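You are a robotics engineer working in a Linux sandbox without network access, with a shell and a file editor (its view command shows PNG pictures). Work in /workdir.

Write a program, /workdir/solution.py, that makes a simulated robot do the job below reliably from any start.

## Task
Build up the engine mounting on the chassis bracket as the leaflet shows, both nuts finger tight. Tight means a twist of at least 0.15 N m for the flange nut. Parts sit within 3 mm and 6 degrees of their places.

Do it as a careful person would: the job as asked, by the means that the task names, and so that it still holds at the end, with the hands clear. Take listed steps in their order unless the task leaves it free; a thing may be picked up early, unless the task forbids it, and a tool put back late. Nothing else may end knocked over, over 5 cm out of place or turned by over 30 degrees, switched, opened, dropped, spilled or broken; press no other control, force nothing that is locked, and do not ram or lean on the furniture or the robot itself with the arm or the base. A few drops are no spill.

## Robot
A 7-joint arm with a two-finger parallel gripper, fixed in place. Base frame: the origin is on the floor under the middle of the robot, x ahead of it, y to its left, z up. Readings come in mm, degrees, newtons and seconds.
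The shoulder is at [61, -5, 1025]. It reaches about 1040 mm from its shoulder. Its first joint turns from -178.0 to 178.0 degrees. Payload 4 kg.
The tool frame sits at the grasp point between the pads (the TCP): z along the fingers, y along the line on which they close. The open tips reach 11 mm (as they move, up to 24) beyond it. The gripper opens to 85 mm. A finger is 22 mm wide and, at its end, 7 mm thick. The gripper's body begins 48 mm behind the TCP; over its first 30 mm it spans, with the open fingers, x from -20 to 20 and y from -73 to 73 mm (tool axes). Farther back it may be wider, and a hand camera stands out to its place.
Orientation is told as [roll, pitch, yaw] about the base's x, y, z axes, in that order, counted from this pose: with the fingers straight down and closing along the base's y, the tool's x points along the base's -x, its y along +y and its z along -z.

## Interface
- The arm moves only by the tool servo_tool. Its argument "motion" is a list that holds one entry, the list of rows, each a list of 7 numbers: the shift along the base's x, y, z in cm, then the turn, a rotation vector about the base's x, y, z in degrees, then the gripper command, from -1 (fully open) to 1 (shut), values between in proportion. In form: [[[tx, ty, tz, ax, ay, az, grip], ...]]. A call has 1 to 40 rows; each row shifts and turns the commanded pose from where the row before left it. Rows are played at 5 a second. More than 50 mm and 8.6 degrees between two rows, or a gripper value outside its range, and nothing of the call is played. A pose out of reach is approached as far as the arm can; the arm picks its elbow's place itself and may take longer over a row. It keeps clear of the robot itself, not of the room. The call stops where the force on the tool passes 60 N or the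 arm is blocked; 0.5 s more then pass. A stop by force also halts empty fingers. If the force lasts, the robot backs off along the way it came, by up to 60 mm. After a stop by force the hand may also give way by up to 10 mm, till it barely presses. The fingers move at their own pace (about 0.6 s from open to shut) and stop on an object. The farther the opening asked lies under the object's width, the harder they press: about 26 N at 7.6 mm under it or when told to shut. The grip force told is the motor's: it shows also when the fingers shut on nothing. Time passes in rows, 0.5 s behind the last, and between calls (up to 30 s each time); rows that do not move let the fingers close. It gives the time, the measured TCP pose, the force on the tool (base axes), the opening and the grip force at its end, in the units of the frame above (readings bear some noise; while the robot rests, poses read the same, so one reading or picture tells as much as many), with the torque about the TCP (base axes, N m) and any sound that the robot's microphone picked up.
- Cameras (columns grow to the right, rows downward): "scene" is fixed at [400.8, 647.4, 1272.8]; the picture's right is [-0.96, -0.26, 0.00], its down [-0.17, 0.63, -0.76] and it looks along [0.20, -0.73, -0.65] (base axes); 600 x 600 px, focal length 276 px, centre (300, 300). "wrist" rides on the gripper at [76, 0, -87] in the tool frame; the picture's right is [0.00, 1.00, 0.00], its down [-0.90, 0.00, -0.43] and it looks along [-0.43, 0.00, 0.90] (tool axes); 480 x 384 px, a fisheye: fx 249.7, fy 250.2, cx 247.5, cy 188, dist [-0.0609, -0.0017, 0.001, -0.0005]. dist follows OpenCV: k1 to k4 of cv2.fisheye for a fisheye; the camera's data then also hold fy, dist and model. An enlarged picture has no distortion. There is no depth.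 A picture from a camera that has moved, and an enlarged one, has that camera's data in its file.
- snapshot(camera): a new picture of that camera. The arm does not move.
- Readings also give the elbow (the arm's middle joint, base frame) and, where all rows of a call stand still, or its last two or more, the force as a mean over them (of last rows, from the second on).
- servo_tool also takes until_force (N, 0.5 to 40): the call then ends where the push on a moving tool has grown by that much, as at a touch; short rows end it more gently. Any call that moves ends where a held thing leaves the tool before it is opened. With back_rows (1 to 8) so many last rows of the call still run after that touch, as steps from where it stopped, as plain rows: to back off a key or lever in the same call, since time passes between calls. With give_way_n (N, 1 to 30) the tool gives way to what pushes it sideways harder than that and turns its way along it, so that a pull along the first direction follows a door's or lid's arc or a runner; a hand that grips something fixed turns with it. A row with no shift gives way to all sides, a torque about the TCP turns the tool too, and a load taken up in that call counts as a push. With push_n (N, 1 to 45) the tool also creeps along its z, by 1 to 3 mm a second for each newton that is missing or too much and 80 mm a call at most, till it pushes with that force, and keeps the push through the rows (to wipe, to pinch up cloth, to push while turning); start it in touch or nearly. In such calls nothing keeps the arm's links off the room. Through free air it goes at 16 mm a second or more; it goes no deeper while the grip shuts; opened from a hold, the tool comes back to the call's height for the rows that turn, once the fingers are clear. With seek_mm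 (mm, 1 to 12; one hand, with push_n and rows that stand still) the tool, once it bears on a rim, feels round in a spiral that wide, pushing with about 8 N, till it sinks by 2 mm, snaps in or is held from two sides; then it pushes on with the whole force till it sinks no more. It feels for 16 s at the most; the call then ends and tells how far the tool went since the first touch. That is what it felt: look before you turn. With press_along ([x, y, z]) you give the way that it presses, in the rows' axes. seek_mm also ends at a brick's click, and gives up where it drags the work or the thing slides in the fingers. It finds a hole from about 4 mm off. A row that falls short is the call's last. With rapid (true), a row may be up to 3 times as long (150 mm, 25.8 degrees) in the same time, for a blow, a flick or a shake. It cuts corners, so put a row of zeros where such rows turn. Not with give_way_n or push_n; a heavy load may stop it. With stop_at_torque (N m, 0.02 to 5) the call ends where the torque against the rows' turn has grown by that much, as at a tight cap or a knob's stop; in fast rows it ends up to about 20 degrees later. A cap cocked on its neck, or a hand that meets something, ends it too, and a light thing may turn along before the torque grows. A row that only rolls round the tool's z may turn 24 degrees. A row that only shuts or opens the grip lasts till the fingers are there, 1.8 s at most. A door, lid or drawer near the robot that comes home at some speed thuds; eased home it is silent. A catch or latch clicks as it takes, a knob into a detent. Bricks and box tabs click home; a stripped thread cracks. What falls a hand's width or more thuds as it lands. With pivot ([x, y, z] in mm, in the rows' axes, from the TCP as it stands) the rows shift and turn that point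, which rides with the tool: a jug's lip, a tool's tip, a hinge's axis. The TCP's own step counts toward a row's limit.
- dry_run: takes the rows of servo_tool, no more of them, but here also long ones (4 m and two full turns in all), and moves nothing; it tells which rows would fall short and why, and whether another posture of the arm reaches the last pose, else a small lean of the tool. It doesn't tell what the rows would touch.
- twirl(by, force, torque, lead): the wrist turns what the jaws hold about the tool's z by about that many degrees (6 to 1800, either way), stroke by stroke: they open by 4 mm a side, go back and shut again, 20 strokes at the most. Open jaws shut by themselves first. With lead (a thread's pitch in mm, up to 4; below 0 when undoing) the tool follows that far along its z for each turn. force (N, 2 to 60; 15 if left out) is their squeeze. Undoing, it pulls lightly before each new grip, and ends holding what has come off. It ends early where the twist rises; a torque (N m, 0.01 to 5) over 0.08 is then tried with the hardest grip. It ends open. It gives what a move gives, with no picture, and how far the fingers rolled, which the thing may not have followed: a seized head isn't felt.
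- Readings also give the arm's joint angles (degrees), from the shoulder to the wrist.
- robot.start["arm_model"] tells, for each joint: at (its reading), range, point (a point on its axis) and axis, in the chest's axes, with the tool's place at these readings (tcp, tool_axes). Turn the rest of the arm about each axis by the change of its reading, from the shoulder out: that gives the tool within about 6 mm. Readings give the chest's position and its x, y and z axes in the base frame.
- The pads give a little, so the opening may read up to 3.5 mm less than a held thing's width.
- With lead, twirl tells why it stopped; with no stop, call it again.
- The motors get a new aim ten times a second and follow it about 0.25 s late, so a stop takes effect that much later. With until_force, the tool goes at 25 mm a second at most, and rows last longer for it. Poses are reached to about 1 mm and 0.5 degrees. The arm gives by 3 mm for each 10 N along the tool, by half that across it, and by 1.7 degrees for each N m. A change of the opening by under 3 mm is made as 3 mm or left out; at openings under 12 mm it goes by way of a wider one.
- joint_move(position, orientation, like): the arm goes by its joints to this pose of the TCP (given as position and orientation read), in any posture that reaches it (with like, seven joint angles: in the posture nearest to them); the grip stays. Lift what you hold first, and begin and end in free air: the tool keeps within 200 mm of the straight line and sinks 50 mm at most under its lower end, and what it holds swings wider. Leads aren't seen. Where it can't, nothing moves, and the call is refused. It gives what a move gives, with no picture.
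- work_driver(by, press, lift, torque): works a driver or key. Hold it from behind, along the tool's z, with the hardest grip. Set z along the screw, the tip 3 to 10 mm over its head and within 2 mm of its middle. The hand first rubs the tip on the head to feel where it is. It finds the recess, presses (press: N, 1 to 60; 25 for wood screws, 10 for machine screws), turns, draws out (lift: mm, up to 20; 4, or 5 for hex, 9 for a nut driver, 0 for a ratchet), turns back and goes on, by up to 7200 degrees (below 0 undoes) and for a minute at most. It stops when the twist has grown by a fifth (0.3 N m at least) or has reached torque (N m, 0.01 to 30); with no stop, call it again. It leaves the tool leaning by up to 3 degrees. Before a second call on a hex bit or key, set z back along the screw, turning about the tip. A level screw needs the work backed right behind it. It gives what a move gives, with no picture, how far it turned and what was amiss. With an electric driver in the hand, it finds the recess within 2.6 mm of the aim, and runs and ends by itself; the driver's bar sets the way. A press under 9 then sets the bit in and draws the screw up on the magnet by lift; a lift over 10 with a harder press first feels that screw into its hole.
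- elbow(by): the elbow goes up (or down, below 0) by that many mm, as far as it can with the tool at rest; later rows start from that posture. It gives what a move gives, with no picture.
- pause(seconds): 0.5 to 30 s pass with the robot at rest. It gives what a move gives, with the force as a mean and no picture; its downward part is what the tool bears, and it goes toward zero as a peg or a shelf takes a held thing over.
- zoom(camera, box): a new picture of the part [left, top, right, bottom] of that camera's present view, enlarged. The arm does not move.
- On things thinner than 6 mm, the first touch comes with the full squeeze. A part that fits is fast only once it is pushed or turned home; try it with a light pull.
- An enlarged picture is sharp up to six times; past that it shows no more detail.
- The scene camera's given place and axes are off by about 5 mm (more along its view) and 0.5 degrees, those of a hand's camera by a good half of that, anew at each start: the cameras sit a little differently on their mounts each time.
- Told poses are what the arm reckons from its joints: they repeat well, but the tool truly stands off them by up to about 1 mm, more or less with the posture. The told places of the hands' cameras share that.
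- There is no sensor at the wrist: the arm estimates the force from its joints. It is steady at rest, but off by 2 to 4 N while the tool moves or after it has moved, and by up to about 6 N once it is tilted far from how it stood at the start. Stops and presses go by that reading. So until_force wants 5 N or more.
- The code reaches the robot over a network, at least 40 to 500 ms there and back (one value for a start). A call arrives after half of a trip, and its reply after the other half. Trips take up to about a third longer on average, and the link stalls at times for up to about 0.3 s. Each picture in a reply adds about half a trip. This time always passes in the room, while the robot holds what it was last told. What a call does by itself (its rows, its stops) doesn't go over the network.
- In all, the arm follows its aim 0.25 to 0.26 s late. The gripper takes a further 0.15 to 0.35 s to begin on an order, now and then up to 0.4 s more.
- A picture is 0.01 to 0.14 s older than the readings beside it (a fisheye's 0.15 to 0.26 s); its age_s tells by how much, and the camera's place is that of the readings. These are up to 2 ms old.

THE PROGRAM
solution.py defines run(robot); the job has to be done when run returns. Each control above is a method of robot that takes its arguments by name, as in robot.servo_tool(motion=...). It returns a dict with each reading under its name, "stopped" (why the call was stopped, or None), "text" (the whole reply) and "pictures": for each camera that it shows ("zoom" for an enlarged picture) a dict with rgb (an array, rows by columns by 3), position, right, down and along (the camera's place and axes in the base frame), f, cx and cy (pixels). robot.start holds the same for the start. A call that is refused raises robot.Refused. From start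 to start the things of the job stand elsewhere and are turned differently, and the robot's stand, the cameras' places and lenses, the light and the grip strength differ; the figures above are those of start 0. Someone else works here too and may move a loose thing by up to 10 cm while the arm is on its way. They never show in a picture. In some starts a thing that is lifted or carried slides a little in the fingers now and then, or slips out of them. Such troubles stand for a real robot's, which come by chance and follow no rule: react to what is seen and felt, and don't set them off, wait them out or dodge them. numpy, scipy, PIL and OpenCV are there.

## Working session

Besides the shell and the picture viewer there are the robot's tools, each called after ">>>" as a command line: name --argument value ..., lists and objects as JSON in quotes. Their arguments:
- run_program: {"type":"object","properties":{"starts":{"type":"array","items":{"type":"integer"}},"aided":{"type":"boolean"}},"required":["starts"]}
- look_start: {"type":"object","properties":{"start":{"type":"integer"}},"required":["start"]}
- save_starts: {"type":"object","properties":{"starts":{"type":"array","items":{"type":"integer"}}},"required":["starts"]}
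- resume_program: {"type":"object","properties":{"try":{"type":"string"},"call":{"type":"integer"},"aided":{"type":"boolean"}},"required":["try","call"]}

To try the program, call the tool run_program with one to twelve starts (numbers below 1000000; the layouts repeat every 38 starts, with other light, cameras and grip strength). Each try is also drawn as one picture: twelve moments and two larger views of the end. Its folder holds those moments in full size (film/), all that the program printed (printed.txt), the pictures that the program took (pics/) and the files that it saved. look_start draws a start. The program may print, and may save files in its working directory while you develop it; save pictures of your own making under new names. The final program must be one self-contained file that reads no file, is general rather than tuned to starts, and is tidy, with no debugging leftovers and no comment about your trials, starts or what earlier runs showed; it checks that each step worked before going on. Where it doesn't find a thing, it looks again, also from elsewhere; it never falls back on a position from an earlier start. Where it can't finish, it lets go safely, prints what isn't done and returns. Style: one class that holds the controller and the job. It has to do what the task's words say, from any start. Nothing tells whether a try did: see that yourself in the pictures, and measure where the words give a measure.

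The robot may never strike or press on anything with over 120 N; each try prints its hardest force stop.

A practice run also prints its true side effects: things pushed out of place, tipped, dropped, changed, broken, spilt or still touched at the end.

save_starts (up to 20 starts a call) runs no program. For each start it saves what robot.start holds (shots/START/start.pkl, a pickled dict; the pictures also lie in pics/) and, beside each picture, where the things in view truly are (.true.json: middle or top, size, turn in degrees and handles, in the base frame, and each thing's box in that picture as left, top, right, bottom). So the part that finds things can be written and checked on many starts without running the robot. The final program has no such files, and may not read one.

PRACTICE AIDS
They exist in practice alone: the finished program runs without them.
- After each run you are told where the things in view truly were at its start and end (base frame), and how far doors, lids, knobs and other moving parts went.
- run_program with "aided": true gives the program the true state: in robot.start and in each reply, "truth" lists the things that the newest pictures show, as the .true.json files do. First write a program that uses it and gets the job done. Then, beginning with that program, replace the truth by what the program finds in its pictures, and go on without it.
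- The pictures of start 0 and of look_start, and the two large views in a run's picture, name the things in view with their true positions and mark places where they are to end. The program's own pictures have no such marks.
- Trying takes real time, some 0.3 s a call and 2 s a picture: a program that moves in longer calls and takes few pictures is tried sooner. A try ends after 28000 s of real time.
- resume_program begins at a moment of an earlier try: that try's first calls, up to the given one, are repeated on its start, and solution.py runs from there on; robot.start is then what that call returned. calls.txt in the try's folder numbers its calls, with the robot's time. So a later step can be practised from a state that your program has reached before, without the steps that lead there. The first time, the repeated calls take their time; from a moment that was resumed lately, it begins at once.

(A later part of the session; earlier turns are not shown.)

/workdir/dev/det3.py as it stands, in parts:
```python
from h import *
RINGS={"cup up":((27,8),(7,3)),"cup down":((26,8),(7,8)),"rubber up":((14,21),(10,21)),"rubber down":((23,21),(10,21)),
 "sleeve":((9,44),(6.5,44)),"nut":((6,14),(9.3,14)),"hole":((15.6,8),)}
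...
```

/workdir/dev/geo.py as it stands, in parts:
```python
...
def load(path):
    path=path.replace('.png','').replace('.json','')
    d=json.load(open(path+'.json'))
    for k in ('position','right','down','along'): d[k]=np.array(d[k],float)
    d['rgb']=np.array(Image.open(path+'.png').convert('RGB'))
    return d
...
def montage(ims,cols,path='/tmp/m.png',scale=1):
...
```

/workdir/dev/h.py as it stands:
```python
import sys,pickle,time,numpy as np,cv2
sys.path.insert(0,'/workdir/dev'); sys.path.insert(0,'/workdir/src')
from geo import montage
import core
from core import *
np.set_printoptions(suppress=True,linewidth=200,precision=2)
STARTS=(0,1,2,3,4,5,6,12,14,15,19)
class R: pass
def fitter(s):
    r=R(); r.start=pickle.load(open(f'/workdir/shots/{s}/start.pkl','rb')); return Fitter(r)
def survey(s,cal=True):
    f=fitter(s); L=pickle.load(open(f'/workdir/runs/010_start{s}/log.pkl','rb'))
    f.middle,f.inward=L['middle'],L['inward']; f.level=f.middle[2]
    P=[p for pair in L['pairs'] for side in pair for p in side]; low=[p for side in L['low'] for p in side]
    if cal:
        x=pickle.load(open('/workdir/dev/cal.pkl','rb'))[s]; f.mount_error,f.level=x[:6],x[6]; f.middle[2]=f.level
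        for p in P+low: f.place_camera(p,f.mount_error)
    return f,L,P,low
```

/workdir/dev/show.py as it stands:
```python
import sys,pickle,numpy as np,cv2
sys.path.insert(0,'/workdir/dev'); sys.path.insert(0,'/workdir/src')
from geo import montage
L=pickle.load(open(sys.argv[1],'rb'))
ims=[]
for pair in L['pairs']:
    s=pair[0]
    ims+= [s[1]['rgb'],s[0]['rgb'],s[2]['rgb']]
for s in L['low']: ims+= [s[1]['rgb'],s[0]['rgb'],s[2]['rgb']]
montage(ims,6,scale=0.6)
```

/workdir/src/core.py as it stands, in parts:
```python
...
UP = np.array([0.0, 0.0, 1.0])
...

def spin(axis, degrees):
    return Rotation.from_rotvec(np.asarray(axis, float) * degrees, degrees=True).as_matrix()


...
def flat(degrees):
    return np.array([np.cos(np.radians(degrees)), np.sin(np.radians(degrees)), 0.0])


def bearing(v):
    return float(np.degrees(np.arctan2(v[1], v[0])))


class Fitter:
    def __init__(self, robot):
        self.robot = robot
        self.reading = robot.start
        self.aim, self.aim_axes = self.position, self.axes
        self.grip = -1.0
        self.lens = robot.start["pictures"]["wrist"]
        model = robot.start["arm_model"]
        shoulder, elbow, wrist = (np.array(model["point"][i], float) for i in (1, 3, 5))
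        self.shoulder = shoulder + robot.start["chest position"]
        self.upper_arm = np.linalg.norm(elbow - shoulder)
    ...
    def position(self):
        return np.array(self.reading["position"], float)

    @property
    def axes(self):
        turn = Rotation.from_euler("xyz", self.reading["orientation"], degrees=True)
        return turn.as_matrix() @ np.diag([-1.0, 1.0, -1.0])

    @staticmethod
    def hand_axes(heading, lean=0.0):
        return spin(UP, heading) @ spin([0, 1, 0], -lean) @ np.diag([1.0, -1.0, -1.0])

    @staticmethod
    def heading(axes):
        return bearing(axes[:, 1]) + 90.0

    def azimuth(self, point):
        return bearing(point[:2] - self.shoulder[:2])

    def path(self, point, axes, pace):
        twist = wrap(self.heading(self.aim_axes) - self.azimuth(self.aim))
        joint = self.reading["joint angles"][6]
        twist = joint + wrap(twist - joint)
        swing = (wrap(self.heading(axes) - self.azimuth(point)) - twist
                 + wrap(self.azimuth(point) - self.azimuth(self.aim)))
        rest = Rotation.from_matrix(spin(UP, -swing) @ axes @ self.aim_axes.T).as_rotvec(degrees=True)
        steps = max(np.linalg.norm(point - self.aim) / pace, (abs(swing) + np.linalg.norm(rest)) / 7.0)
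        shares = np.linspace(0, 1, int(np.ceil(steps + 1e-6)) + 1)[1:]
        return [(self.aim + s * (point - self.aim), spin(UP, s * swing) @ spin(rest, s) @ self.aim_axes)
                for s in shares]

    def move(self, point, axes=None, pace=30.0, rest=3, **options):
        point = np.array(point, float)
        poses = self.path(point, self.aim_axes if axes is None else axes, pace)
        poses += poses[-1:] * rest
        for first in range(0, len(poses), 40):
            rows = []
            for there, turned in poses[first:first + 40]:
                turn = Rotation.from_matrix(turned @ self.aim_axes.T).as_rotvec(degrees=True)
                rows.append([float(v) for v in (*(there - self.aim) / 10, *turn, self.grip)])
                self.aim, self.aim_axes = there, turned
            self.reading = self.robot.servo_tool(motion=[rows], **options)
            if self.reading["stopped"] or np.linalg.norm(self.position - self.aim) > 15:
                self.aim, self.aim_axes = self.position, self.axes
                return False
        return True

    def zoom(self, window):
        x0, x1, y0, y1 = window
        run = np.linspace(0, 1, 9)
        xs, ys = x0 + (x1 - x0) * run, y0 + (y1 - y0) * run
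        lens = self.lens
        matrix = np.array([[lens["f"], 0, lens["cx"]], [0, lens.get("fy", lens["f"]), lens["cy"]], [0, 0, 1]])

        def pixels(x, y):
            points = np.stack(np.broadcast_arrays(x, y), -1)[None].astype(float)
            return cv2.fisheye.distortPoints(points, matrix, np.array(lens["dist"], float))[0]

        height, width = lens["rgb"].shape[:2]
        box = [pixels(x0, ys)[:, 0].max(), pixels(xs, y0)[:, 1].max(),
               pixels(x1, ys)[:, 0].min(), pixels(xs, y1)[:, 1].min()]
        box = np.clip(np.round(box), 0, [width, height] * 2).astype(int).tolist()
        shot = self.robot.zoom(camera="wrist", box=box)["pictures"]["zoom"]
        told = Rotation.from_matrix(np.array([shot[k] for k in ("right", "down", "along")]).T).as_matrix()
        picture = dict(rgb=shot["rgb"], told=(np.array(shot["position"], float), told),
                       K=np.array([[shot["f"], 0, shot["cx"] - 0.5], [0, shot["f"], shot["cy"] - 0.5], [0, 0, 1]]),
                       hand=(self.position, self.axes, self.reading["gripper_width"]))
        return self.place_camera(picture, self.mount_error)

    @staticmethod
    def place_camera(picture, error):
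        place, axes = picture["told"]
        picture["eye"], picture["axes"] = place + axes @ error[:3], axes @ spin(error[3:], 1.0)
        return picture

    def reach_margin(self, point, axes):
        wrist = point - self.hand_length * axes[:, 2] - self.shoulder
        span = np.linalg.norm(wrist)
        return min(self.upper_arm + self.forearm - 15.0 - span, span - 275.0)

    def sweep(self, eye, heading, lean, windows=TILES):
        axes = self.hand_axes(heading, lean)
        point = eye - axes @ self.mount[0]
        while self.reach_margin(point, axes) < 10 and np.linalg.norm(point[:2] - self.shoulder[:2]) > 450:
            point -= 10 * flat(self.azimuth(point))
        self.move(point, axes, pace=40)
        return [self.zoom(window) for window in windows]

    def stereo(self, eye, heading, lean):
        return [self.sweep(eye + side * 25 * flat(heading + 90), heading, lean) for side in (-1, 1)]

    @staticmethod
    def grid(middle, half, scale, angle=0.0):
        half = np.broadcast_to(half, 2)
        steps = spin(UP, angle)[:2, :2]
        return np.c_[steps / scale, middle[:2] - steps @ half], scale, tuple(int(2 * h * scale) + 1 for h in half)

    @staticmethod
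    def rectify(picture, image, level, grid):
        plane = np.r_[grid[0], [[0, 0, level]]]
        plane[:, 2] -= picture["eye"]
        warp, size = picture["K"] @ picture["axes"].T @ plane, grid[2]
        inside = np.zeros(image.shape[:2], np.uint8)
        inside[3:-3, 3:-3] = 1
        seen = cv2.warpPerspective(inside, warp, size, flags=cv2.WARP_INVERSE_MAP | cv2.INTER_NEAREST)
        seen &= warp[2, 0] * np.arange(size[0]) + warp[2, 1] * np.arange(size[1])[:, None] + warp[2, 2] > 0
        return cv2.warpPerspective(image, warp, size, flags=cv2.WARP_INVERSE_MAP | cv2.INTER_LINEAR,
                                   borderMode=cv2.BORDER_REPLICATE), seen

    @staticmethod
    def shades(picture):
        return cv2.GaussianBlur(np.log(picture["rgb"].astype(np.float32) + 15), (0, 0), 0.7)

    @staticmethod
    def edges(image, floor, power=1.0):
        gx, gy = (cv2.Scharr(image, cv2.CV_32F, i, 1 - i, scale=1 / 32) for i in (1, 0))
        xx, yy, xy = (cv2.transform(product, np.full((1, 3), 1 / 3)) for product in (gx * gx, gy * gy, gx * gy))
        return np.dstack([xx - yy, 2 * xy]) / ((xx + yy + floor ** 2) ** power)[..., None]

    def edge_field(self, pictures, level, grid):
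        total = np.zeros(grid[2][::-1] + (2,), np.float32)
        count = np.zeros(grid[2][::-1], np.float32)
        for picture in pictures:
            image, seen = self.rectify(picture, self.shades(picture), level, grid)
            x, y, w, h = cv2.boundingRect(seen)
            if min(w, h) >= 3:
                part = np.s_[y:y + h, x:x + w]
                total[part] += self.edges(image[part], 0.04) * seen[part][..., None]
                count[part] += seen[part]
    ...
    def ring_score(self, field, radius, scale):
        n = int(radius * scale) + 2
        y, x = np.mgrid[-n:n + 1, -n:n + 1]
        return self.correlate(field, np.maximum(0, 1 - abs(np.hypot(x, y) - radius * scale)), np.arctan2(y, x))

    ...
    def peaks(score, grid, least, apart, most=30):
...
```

View /tmp/m.png

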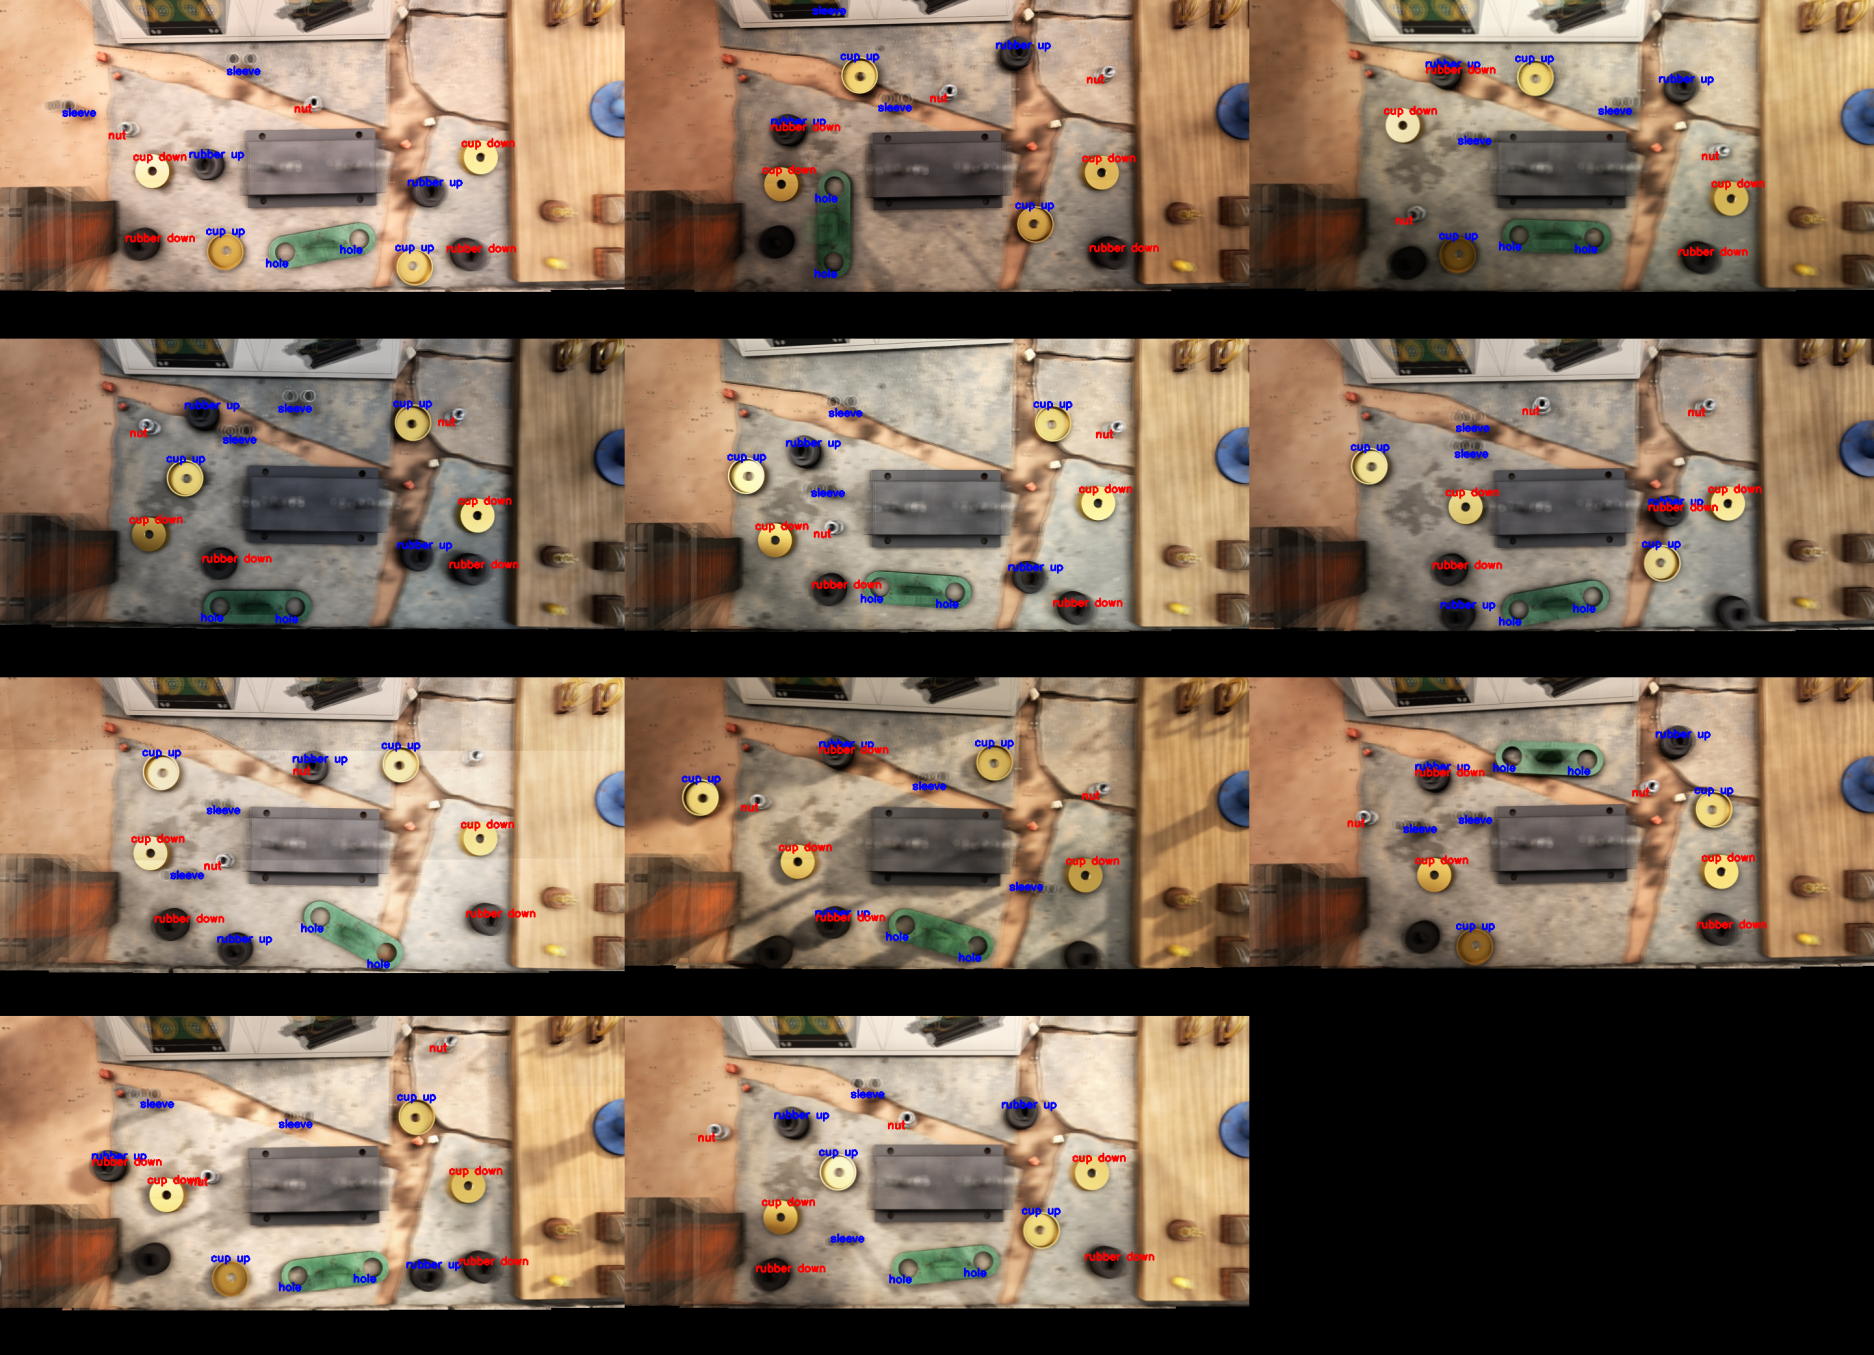

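```bash
cd /workdir && python - <<'EOF'
s=open('src/core.py').read()
s=s.replace('''

def spin(''','''
CUP = [(7.4, 0), (26, 0), (28, 8), (26, 8), (25, 3), (7.4, 3), (6.5, 2), (6.5, 1)]
RUBBER = [(10.5, 0), (22, 0), (24, 3), (24, 15), (22, 18), (15, 18), (14.8, 20.5), (13.5, 22), (10.5, 22),
          (9.5, 20.7), (9.5, 1.3)]
PROFILES = {
    "cup up": CUP,
    "cup down": [(r, 8 - z) for r, z in CUP[::-1]],
    "rubber up": RUBBER,
    "rubber down": [(r, 22 - z) for r, z in RUBBER[::-1]],
    "sleeve": [(7.1, 0), (8.3, 0), (9, 0.7), (9, 43.3), (8.3, 44), (7.1, 44), (6.4, 43.3), (6.4, 0.7)],
    "nut": [(6.3, 0), (12.6, 0), (12.6, 1.3), (9.05, 3), (9.05, 14), (6.3, 14), (5.5, 12.5), (5.5, 1.5)],
    "stud": [(0, 0), (6, 0), (6, 58.1), (4.4, 60.3), (0, 60.3)],
}
FOOT_HOLE, FOOT_END, FOOT_PLATE, LUG = 15.6, 25.0, 8.0, np.array([19.0, 6.0, 52.0])
SPAN = 116.0


def spin(''',1)
s+='''
    @staticmethod
    def circle(radius, height, x=0.0):
        turn = np.linspace(0, 2 * np.pi, int(16 + 2 * radius), endpoint=False)
        c, s = np.cos(turn), np.sin(turn)
        return np.c_[x + radius * c, radius * s, height + 0 * c, -s, c, 0 * c]

    @staticmethod
    def line(start, end):
        run = np.subtract(end, start)
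        points = np.linspace(start, end, int(np.linalg.norm(run) / 1.5) + 3)[1:-1]
        return np.c_[points, np.tile(run / np.linalg.norm(run), (len(points), 1))]

    @staticmethod
    def solid(kind, points):
        x, y, z = np.moveaxis(points, -1, 0)
        if kind == "foot":
            off = abs(x) - SPAN / 2
            plate = (np.hypot(np.maximum(off, 0), y) < FOOT_END) & (np.hypot(off, y) > FOOT_HOLE) & (z < FOOT_PLATE)
            return plate | (abs(points) < LUG).all(-1)
        section = np.zeros((640, 320), np.uint8)
        cv2.fillPoly(section, [np.round(10 * np.array(PROFILES[kind]) + (0, 10)).astype(np.int32)], 1)
        section = cv2.erode(section, np.ones((5, 5), np.uint8))
        return section[np.clip(10 * z + 10, 0, 639).astype(int), np.clip(10 * np.hypot(x, y), 0, 319).astype(int)] > 0

    def creases(self, kind, eye):
        if kind == "foot":
            found = []
            for side in (-1, 1):
                rim = self.circle(FOOT_END, FOOT_PLATE, side * SPAN / 2)
                found += [self.circle(FOOT_HOLE, z, side * SPAN / 2) for z in (0, FOOT_PLATE)]
                found += [rim[abs(rim[:, 0]) > SPAN / 2],
                          self.line(*[(x, side * FOOT_END, FOOT_PLATE) for x in (-SPAN / 2, SPAN / 2)])[::2],
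                          self.line(LUG * (-1, side, 1), LUG * (1, side, 1)),
                          self.line(LUG * (side, -1, 1), LUG * (side, 1, 1))]
            return np.concatenate(found)
        profile = PROFILES[kind]
        found = [self.circle(r, z) for r, z in profile if r > 0]
        for (r0, z0), (r1, z1) in zip(profile, profile[1:]):
            if z1 - z0 > 11 and kind != "nut" and np.hypot(*eye[:2]) > 2 * r0:
                for side in (-1, 1):
                    out = flat(bearing(eye) + side * np.degrees(np.arccos(r0 / np.hypot(*eye[:2]))))
                    found.append(self.line(r0 * out + z0 * UP, r1 * out + z1 * UP))
        return np.concatenate(found)

    @staticmethod
    def behind_fingers(picture, points):
        place, axes, width = picture["hand"]
        eye, points = (picture["eye"] - place) @ axes, (points - place) @ axes
        hidden = np.zeros(len(points), bool)
        for x in (12.0, 0.0, -12.0):
            share = (eye[0] - x) / np.maximum(eye[0] - points[:, 0], 1e-3)
            _, y, z = (eye + share[:, None] * (points - eye)).T
            hidden |= (share < 1) & (z < fingertip(width) + 1) & ((abs(y) > width / 2 - 1) | (z < -46))
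        return hidden

    @staticmethod
    def project(picture, points):
        seen = (points - picture["eye"]) @ picture["axes"] @ picture["K"].T
        return seen[..., :2] / np.maximum(seen[..., 2:], 1e-3)

    def visible_creases(self, kind, place, axes, picture):
        eye = (picture["eye"] - place) @ axes
        creases = self.creases(kind, eye)
        sight = eye - creases[:, :3]
        sight /= np.linalg.norm(sight, axis=1, keepdims=True)
        hidden = self.solid(kind, creases[:, None, :3] + np.geomspace(0.5, 70, 30)[:, None] * sight[:, None]).any(1)
        points = place + creases[:, :3] @ axes.T
        pixels = self.project(picture, points)
        inside = ((pixels > 3) & (pixels < np.array(picture["rgb"].shape[1::-1]) - 4)).all(1)
        keep = inside & ~hidden & ~self.behind_fingers(picture, points)
        dx, dy = (self.project(picture, points + creases[:, 3:] @ axes.T * 0.1) - pixels).T
        normals = 2 * np.arctan2(dx, -dy)[keep]
        return creases[keep, :3], np.c_[np.cos(normals), np.sin(normals)]

    def fit(self, kind, pictures, place, axes, shifts, turns=np.zeros((0, 3))):
        ways = np.r_[np.c_[shifts, np.zeros_like(shifts)], np.c_[np.zeros_like(turns), turns]]
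        random = np.random.default_rng(0)
        mean, spread = np.zeros(len(ways)), np.eye(len(ways))

        def poses(amounts):
            steps = amounts @ ways
            return place + steps[:, :3], Rotation.from_rotvec(steps[:, 3:], degrees=True).as_matrix() @ axes

        def scores(amounts, views):
            places, turned = poses(amounts)
            total = 0.0
            for picture, field, points, normals in views:
                pixels = self.project(picture, places[:, None] + points @ turned.transpose(0, 2, 1))
                total += (cv2.remap(field, pixels.astype(np.float32), None, cv2.INTER_LINEAR) * normals).sum((1, 2))
            return total / max(sum(len(view[2]) for view in views), 40)

        def viewed(blur, power):
            views = []
            for picture in pictures:
                points, normals = self.visible_creases(kind, *(entry[0] for entry in poses(mean[None])), picture)
                if len(points) > 10:
                    field = self.edges(self.shades(picture), 0.025, power)
                    sigma = blur * picture["K"][0, 0] / np.linalg.norm(place - picture["eye"])
                    views.append((picture, cv2.GaussianBlur(field, (0, 0), sigma), points, normals))
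            return views

        for blur, power, draws in ((0.6, 1.0, 150 * len(ways)), (0.1, 0.75, 30 * len(ways))):
            views = viewed(blur, power)
            if not views:
                return 0.0, place, axes
            for _ in range(6):
                amounts = random.multivariate_normal(mean, spread, draws)
                best = amounts[np.argsort(-scores(amounts, views))[:draws // 10]]
                mean, spread = best.mean(0), 1.5 * np.cov(best.T) + 1e-6 * np.eye(len(ways))
            mean, spread = best[0], spread + 0.005 * np.eye(len(ways))
        return float(np.sum(scores(mean[None], viewed(0.1, 1.0)))), *(entry[0] for entry in poses(mean[None]))
'''
s=s.replace('''

class Fitter''','''

def fingertip(width):
    return np.sqrt(57.15 ** 2 - (width / 2 - 5.34) ** 2) - 32.42


class Fitter''')
open('src/core.py','w').write(s)
EOF
cat >> dev/h.py <<'EOF'
def draw(f,kind,place,axes,p,size=240,r=42,label=''):
    pts,_=f.visible_creases(kind,place,axes,p)
    mid=place+axes[:,2]*{'sleeve':25,'stud':45,'foot':15}.get(kind,8)
    c=f.project(p,mid); k=size/(2*r*p['K'][0,0]/np.linalg.norm(mid-p['eye']))
    M=np.array([[k,0,size/2-k*c[0]],[0,k,size/2-k*c[1]]])
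    im=cv2.warpAffine(p['rgb'],M,(size,size),flags=cv2.INTER_CUBIC)
    for q in f.project(p,place+pts@axes.T)@M[:,:2].T+M[:,2]: cv2.circle(im,tuple(np.round(q*8).astype(int)),4,(255,0,255),-1,cv2.LINE_AA,3)
    cv2.putText(im,label,(2,14),0,0.45,(0,255,0),1)
    return im
EOF
cat > dev/det4.py <<'EOF'
from h import *
RINGS={"cup up":((27,8),(7,3)),"cup down":((26,8),(7,8)),"rubber up":((14,21),(10,21)),"rubber down":((23,21),(10,21)),
 "sleeve":((9,44),(6.5,44)),"nut":((6,14),(9.3,14))}
ims=[]
for s in STARTS:
    f,L,P,low=survey(s); t=time.time()
    g=f.grid(f.middle,(520,260),1.0,f.inward+90)
    F={h:f.edge_field(P,f.level+h,g) for h in (3,8,14,21,44)}
    S={k:np.mean([f.ring_score(F[h],r,1.0) for r,h in v],0) for k,v in RINGS.items()}
    print(s,round(time.time()-t,1))
    for k in S:
        res=[]
        for v,l in f.peaks(S[k],g,0.4,20,5):
            pl=np.r_[l,f.level]
            near=[p for p in P if (abs(f.project(p,pl+10*UP)-240)<225).all()]
            near=sorted(near,key=lambda p:np.linalg.norm(p['eye']-pl))[:4]
            sc,pl,ax=f.fit(k,near,pl,np.eye(3),np.eye(3)[:2])
            res.append((round(sc,2),round(v,2),pl,near))
        res.sort(key=lambda r:-r[0])
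        print('   ',k,[r[:2] for r in res])
        for r in res[:2]: ims.append(draw(f,k,r[2],np.eye(3),r[3][0],150,label=f'{k} {r[0]}'))
    print(time.time()-t)
montage(ims,12)
EOF
cd dev && python det4.py
```

```text
0 1.7
    cup up [(0.83, 0.81), (0.82, 0.82), (0.79, 0.7), (0.71, 0.62), (0.59, 0.49)]
    cup down [(0.96, 0.95), (0.94, 0.89), (0.77, 0.65), (0.71, 0.59), (0.47, 0.47)]
    rubber up [(0.88, 0.81), (0.83, 0.8), (0.55, 0.51), (0.51, 0.47), (0.43, 0.41)]
    rubber down [(0.9, 0.84), (0.87, 0.84), (0.86, 0.86), (0.79, 0.81)]
    sleeve [(0.8, 0.82), (0.76, 0.78), (0.41, 0.54), (0.38, 0.5), (0.23, 0.46)]
    nut [(0.79, 0.88), (0.78, 0.85), (0.35, 0.43), (0.33, 0.47), (0.21, 0.45)]
6.933046579360962
1 1.7
    cup up [(0.89, 0.91), (0.87, 0.91), (0.79, 0.81), (0.76, 0.69), (0.6, 0.49)]
    cup down [(0.97, 0.97), (0.96, 0.92), (0.83, 0.74), (0.73, 0.71), (0.61, 0.48)]
    rubber up [(0.88, 0.79), (0.81, 0.79), (0.49, 0.48), (0.46, 0.41), (0.31, 0.4)]
    rubber down [(0.87, 0.82), (0.82, 0.84), (0.78, 0.72), (0.69, 0.76)]
    sleeve [(0.72, 0.83), (0.39, 0.52), (0.39, 0.48), (0.26, 0.48), (0.25, 0.48)]
    nut [(0.74, 0.91), (0.66, 0.69), (0.38, 0.42), (0.35, 0.46), (0.3, 0.48)]
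6.015778303146362
2 1.7
    cup up [(0.84, 0.78), (0.83, 0.85), (0.81, 0.75), (0.73, 0.69), (0.58, 0.43)]
    cup down [(0.97, 0.97), (0.93, 0.89), (0.76, 0.73), (0.75, 0.65), (0.46, 0.44)]
    rubber up [(0.79, 0.74), (0.76, 0.76), (0.56, 0.5), (0.52, 0.43), (0.5, 0.43)]
    rubber down [(0.83, 0.87), (0.82, 0.78), (0.75, 0.76), (0.74, 0.78)]
    sleeve [(0.72, 0.88), (0.61, 0.77), (0.42, 0.57), (0.4, 0.55), (0.26, 0.47)]
    nut [(0.72, 0.64), (0.72, 0.6), (0.52, 0.47), (0.49, 0.56), (0.38, 0.54)]
6.146892786026001
3 1.7
    cup up [(0.93, 0.93), (0.9, 0.94), (0.8, 0.77), (0.71, 0.71), (0.61, 0.52)]
    cup down [(0.97, 0.96), (0.95, 0.9), (0.94, 0.8), (0.87, 0.75), (0.6, 0.54)]
    rubber up [(0.87, 0.82), (0.86, 0.82), (0.61, 0.48), (0.57, 0.53), (0.32, 0.46)]
    rubber down [(0.9, 0.91), (0.87, 0.91), (0.85, 0.85), (0.83, 0.86)]
    sleeve [(0.83, 0.94), (0.82, 0.92), (0.43, 0.59), (0.39, 0.54), (0.26, 0.48)]
    nut [(0.79, 0.93), (0.73, 0.79), (0.45, 0.45), (0.35, 0.48), (0.22, 0.46)]
6.055738925933838
4 1.7
    cup up [(0.88, 0.91), (0.82, 0.85), (0.78, 0.76), (0.73, 0.67), (0.62, 0.55)]
    cup down [(0.96, 0.94), (0.95, 0.9), (0.86, 0.73), (0.77, 0.64), (0.54, 0.53)]
    rubber up [(0.9, 0.83), (0.86, 0.86), (0.59, 0.48), (0.55, 0.5), (0.45, 0.41)]
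    rubber down [(0.9, 0.9), (0.89, 0.88), (0.88, 0.85), (0.87, 0.83)]
    sleeve [(0.79, 0.82), (0.71, 0.76), (0.23, 0.47), (0.21, 0.46)]
    nut [(0.82, 0.9), (0.68, 0.63), (0.48, 0.48), (0.3, 0.41), (0.27, 0.41)]
5.829036474227905
5 1.7
    cup up [(0.88, 0.93), (0.87, 0.91), (0.86, 0.8), (0.75, 0.65), (0.61, 0.51)]
    cup down [(0.96, 0.96), (0.96, 0.93), (0.9, 0.75), (0.82, 0.76), (0.58, 0.49)]
    rubber up [(0.85, 0.8), (0.76, 0.81), (0.59, 0.48), (0.52, 0.51), (0.45, 0.44)]
    rubber down [(0.88, 0.9), (0.86, 0.83), (0.82, 0.81), (0.79, 0.73)]
    sleeve [(0.75, 0.85), (0.73, 0.88), (0.42, 0.57), (0.38, 0.54), (0.23, 0.47)]
    nut [(0.71, 0.94), (0.65, 0.7), (0.51, 0.43), (0.4, 0.47), (0.33, 0.46)]
6.016568422317505
6 1.6
    cup up [(0.86, 0.87), (0.85, 0.89), (0.84, 0.72), (0.69, 0.61), (0.6, 0.53)]
    cup down [(0.96, 0.94), (0.92, 0.84), (0.86, 0.69), (0.85, 0.71), (0.61, 0.54)]
    rubber up [(0.81, 0.8), (0.76, 0.8), (0.51, 0.49), (0.5, 0.48), (0.42, 0.41)]
    rubber down [(0.84, 0.81), (0.83, 0.83), (0.8, 0.78), (0.77, 0.8)]
    sleeve [(0.75, 0.85), (0.56, 0.72), (0.41, 0.54), (0.37, 0.48), (0.27, 0.48)]
    nut [(0.75, 0.87), (0.58, 0.46), (0.49, 0.53), (0.32, 0.48), (0.28, 0.42)]
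5.96174693107605
12 1.7
    cup up [(0.88, 0.94), (0.86, 0.85), (0.8, 0.79), (0.75, 0.72), (0.57, 0.49)]
    cup down [(0.97, 0.95), (0.93, 0.89), (0.9, 0.8), (0.87, 0.69), (0.58, 0.57)]
    rubber up [(0.81, 0.86), (0.8, 0.79), (0.55, 0.5), (0.45, 0.5)]
    rubber down [(0.87, 0.83), (0.82, 0.73), (0.75, 0.71), (0.71, 0.81)]
    sleeve [(0.79, 0.82), (0.75, 0.81), (0.42, 0.58), (0.4, 0.54), (0.28, 0.52)]
    nut [(0.82, 0.97), (0.72, 0.61), (0.46, 0.47), (0.42, 0.47), (0.36, 0.53)]
6.264318466186523
14 1.9
    cup up [(0.85, 0.84), (0.83, 0.79), (0.81, 0.79), (0.73, 0.73), (0.61, 0.56)]
    cup down [(0.96, 0.96), (0.94, 0.91), (0.84, 0.65), (0.75, 0.65), (0.56, 0.45)]
    rubber up [(0.83, 0.78), (0.8, 0.74), (0.53, 0.51), (0.51, 0.44), (0.28, 0.42)]
    rubber down [(0.83, 0.85), (0.83, 0.83), (0.81, 0.81), (0.7, 0.75)]
    sleeve [(0.74, 0.88), (0.7, 0.88), (0.42, 0.58), (0.39, 0.54), (0.24, 0.49)]
    nut [(0.84, 0.78), (0.8, 0.94), (0.4, 0.47), (0.33, 0.44), (0.29, 0.45)]
7.4350080490112305
15 2.1
    cup up [(0.86, 0.91), (0.84, 0.79), (0.77, 0.67), (0.76, 0.78), (0.59, 0.52)]
    cup down [(0.96, 0.98), (0.93, 0.86), (0.85, 0.73), (0.76, 0.66), (0.58, 0.54)]
    rubber up [(0.88, 0.83), (0.77, 0.75), (0.53, 0.49), (0.5, 0.48)]
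    rubber down [(0.87, 0.81), (0.84, 0.84), (0.8, 0.8), (0.8, 0.77)]
    sleeve [(0.78, 0.82), (0.68, 0.71), (0.41, 0.57), (0.38, 0.55), (0.29, 0.52)]
    nut [(0.84, 0.92), (0.62, 0.61), (0.49, 0.44), (0.31, 0.51), (0.29, 0.44)]
7.2640440464019775
19 2.2
    cup up [(0.92, 0.89), (0.85, 0.87), (0.76, 0.73), (0.76, 0.67), (0.59, 0.46)]
    cup down [(0.95, 0.92), (0.94, 0.88), (0.93, 0.78), (0.79, 0.7), (0.53, 0.47)]
    rubber up [(0.86, 0.78), (0.83, 0.77), (0.56, 0.49), (0.55, 0.46), (0.26, 0.45)]
    rubber down [(0.87, 0.82), (0.86, 0.85), (0.84, 0.79), (0.83, 0.83)]
    sleeve [(0.63, 0.72), (0.6, 0.72), (0.41, 0.56), (0.4, 0.54), (0.27, 0.5)]
    nut [(0.8, 0.95), (0.8, 0.89), (0.55, 0.45), (0.53, 0.49), (0.21, 0.44)]
8.170445680618286
```

View /tmp/m.png

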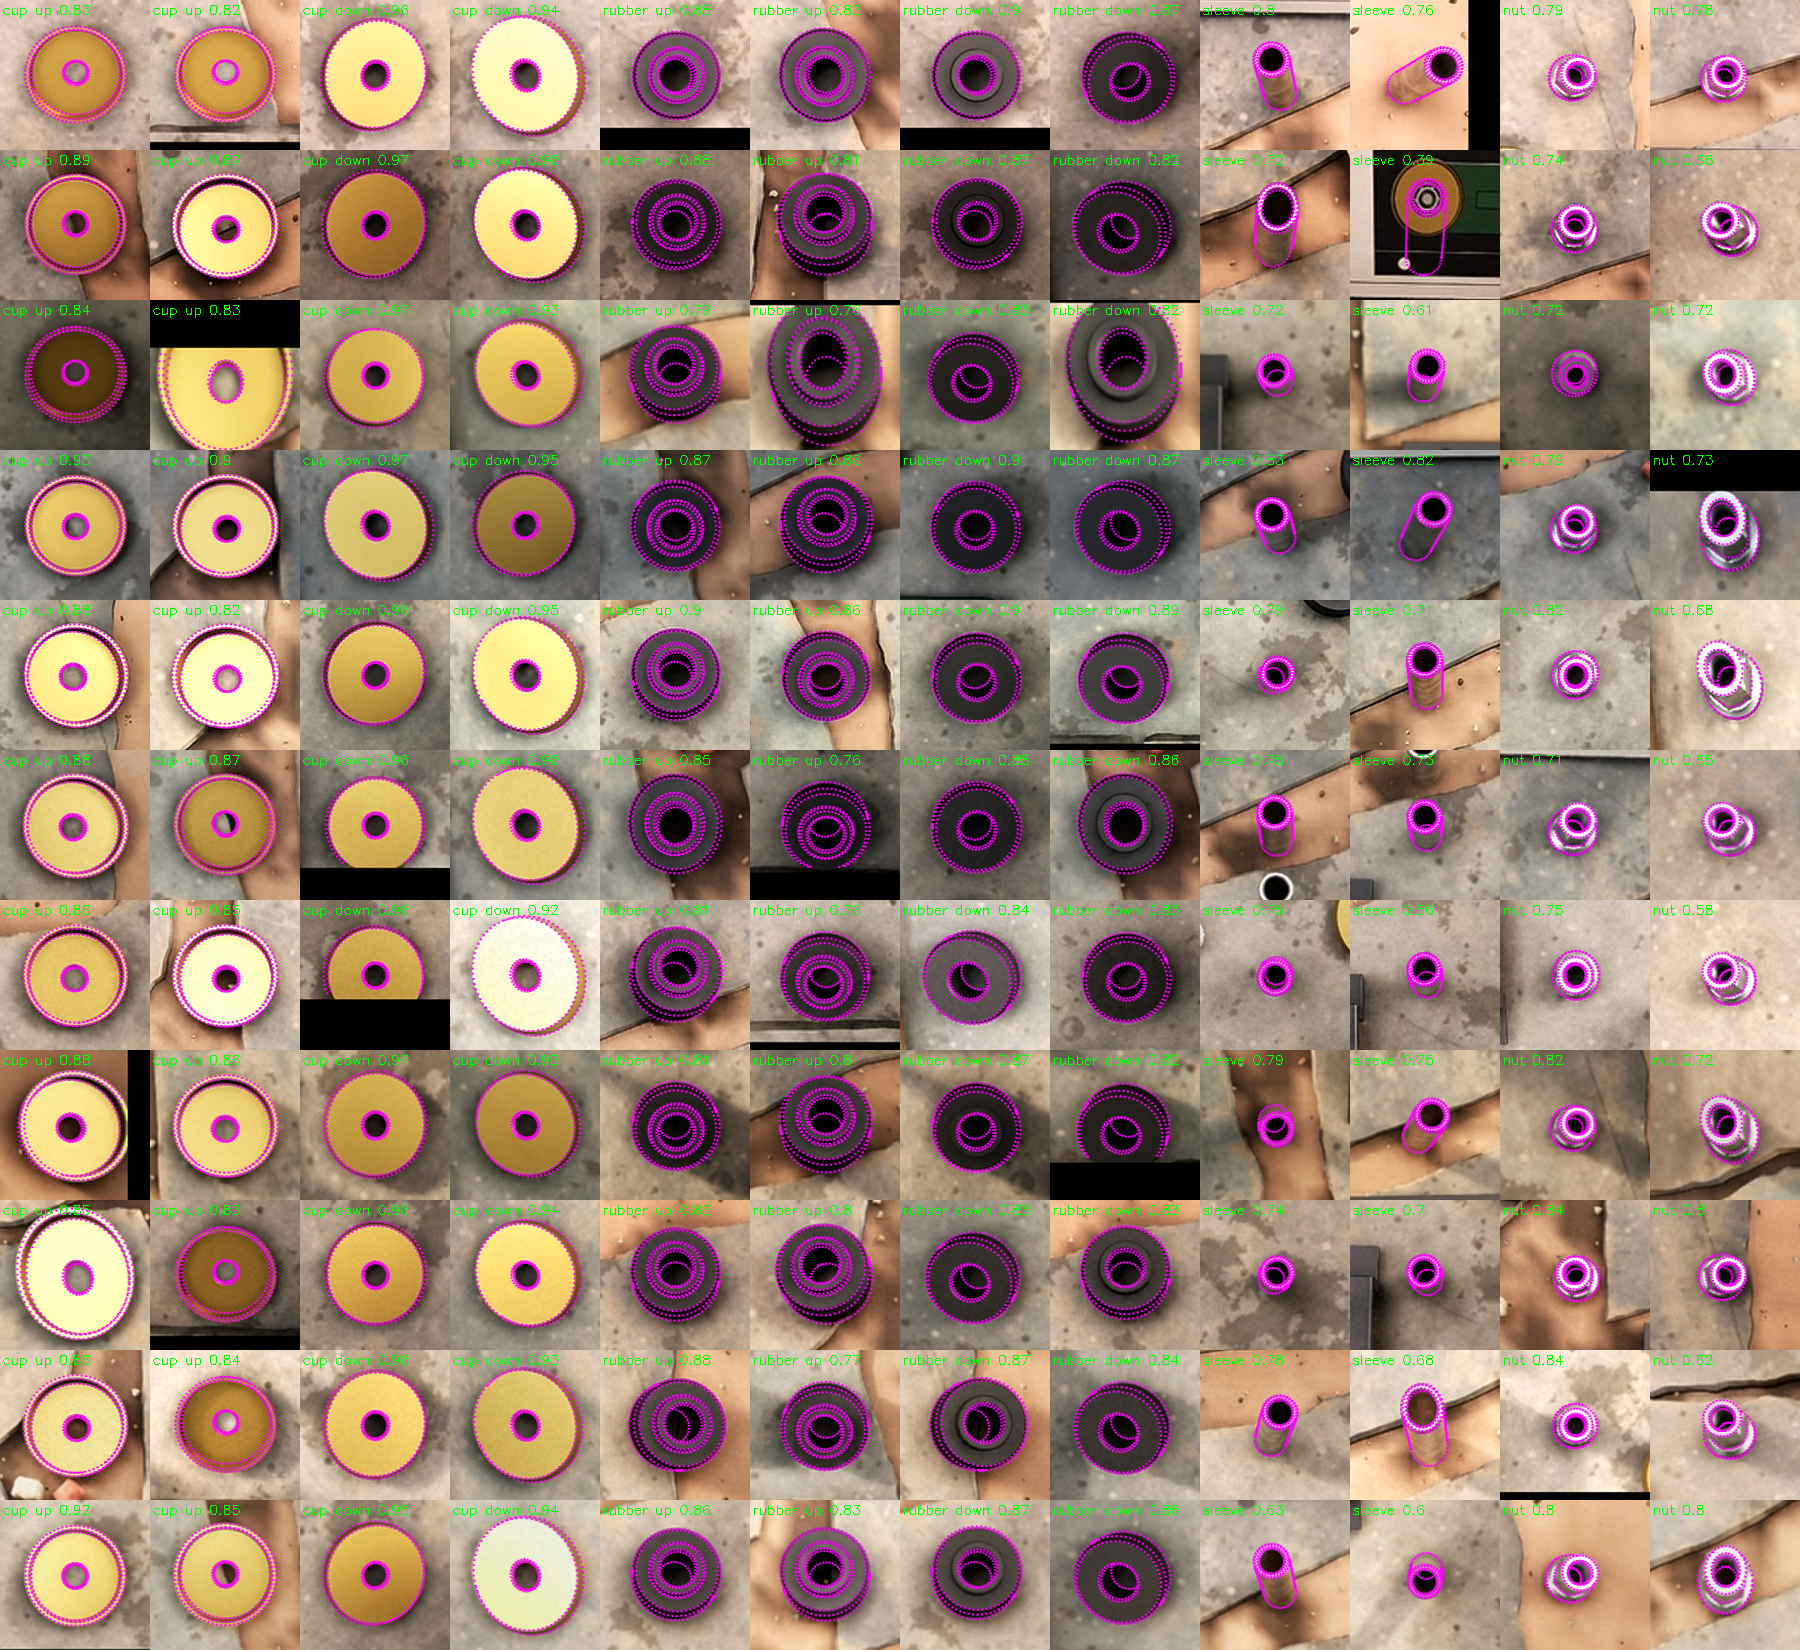

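```bash
cd /workdir && python dev/show.py runs/010_start1/log.pkl
```

```text
(no output)
```

View /tmp/m.png

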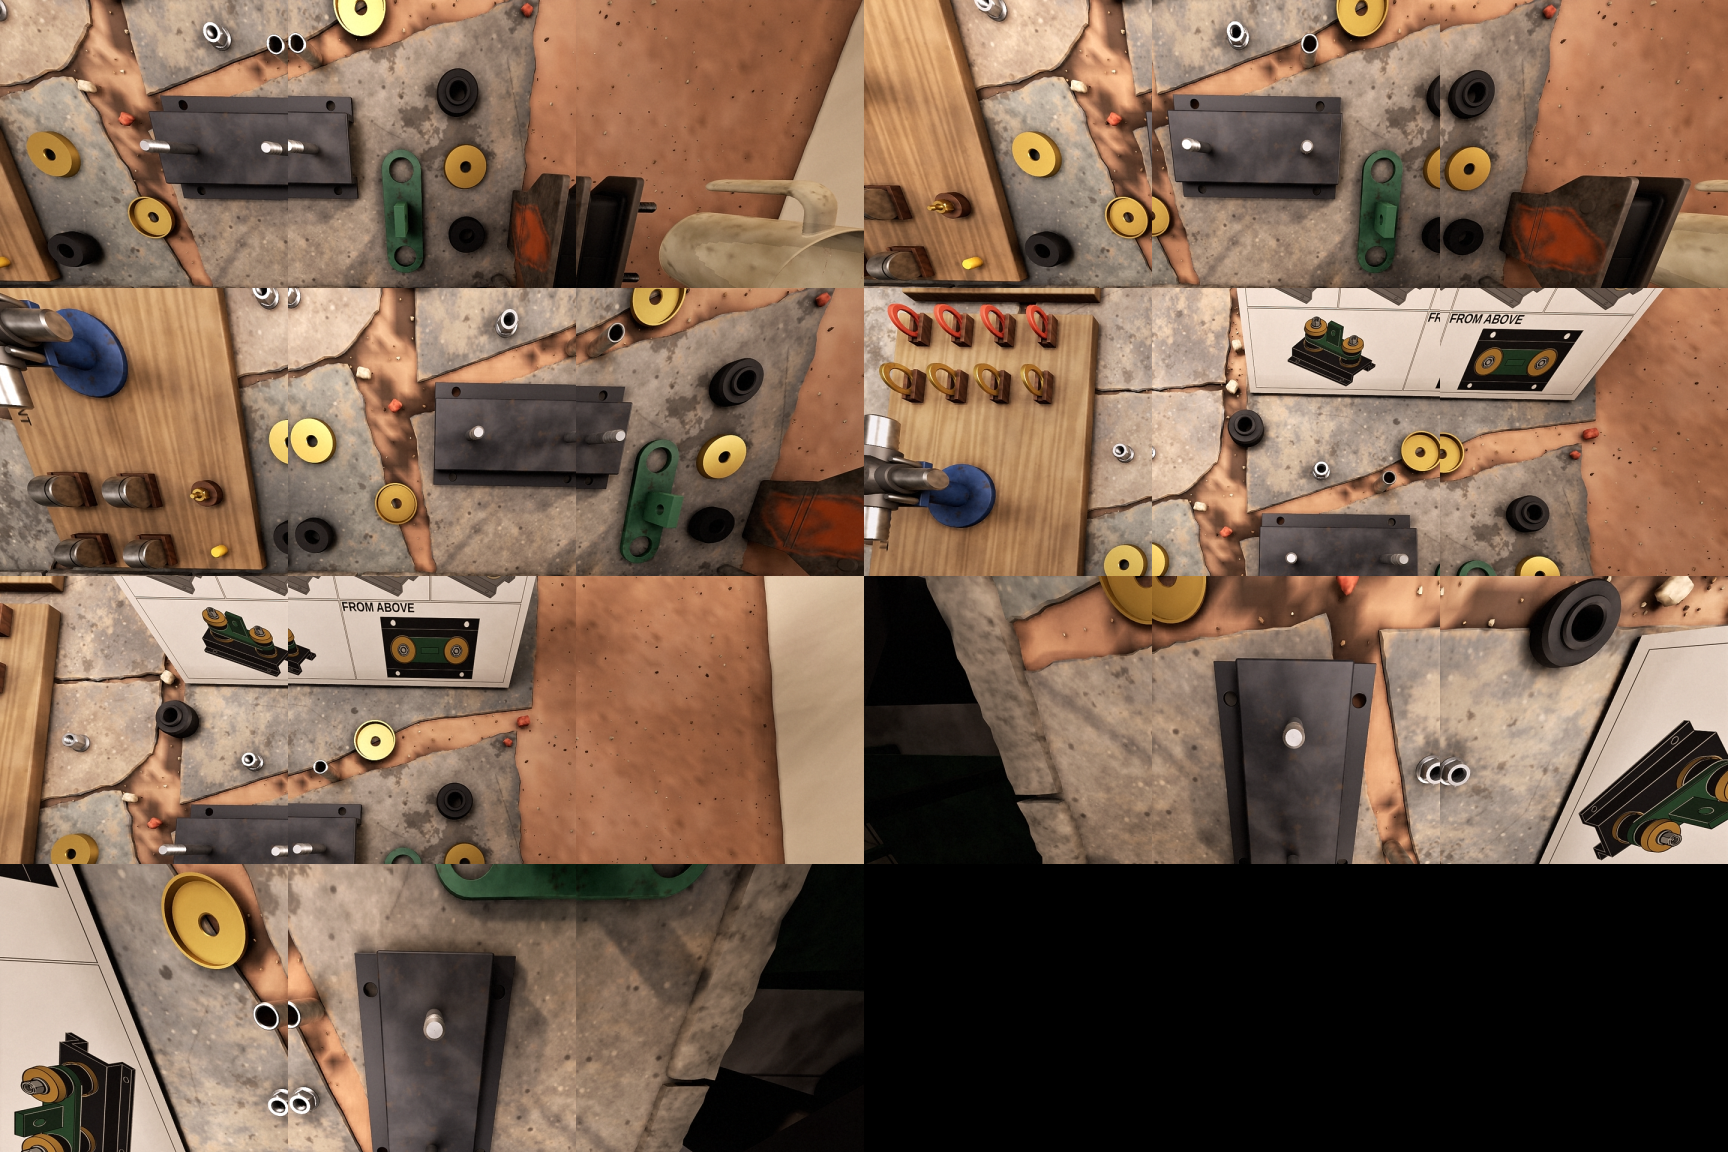

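```bash
cd /workdir && ls runs/010_start1 runs/010_start1/film; cat > /tmp/b.py <<'EOF'
import sys; sys.path.insert(0,'/workdir/dev')
from geo import *
import pickle,glob
S=pickle.load(open('shots/1/start.pkl','rb'))
ims=[cv2.resize(S['pictures']['wrist']['rgb'],None,fx=2,fy=2,interpolation=cv2.INTER_CUBIC)]
fs=sorted(glob.glob('runs/010_start1/film/*'))
ims.append(np.array(Image.open(fs[0]).convert('RGB')))
A,B=pickle.load(open('runs/009_start1/log.pkl','rb'))
ims.append(np.hstack([A[1]['rgb'],A[0]['rgb']])); ims.append(np.hstack([A[2]['rgb'],B[0]['rgb']]))
montage(ims,2)
EOF
python /tmp/b.py
```

```text
runs/010_start1:
calls.txt
film
film.png
log.pkl
pics
printed.txt
solution.py

runs/010_start1/film:
00_0s.png
01_5s.png
02_17s.png
03_28s.png
04_33s.png
05_39s.png
06_44s.png
07_51s.png
08_57s.png
09_70s.png
10_76s.png
11_76s.png
```

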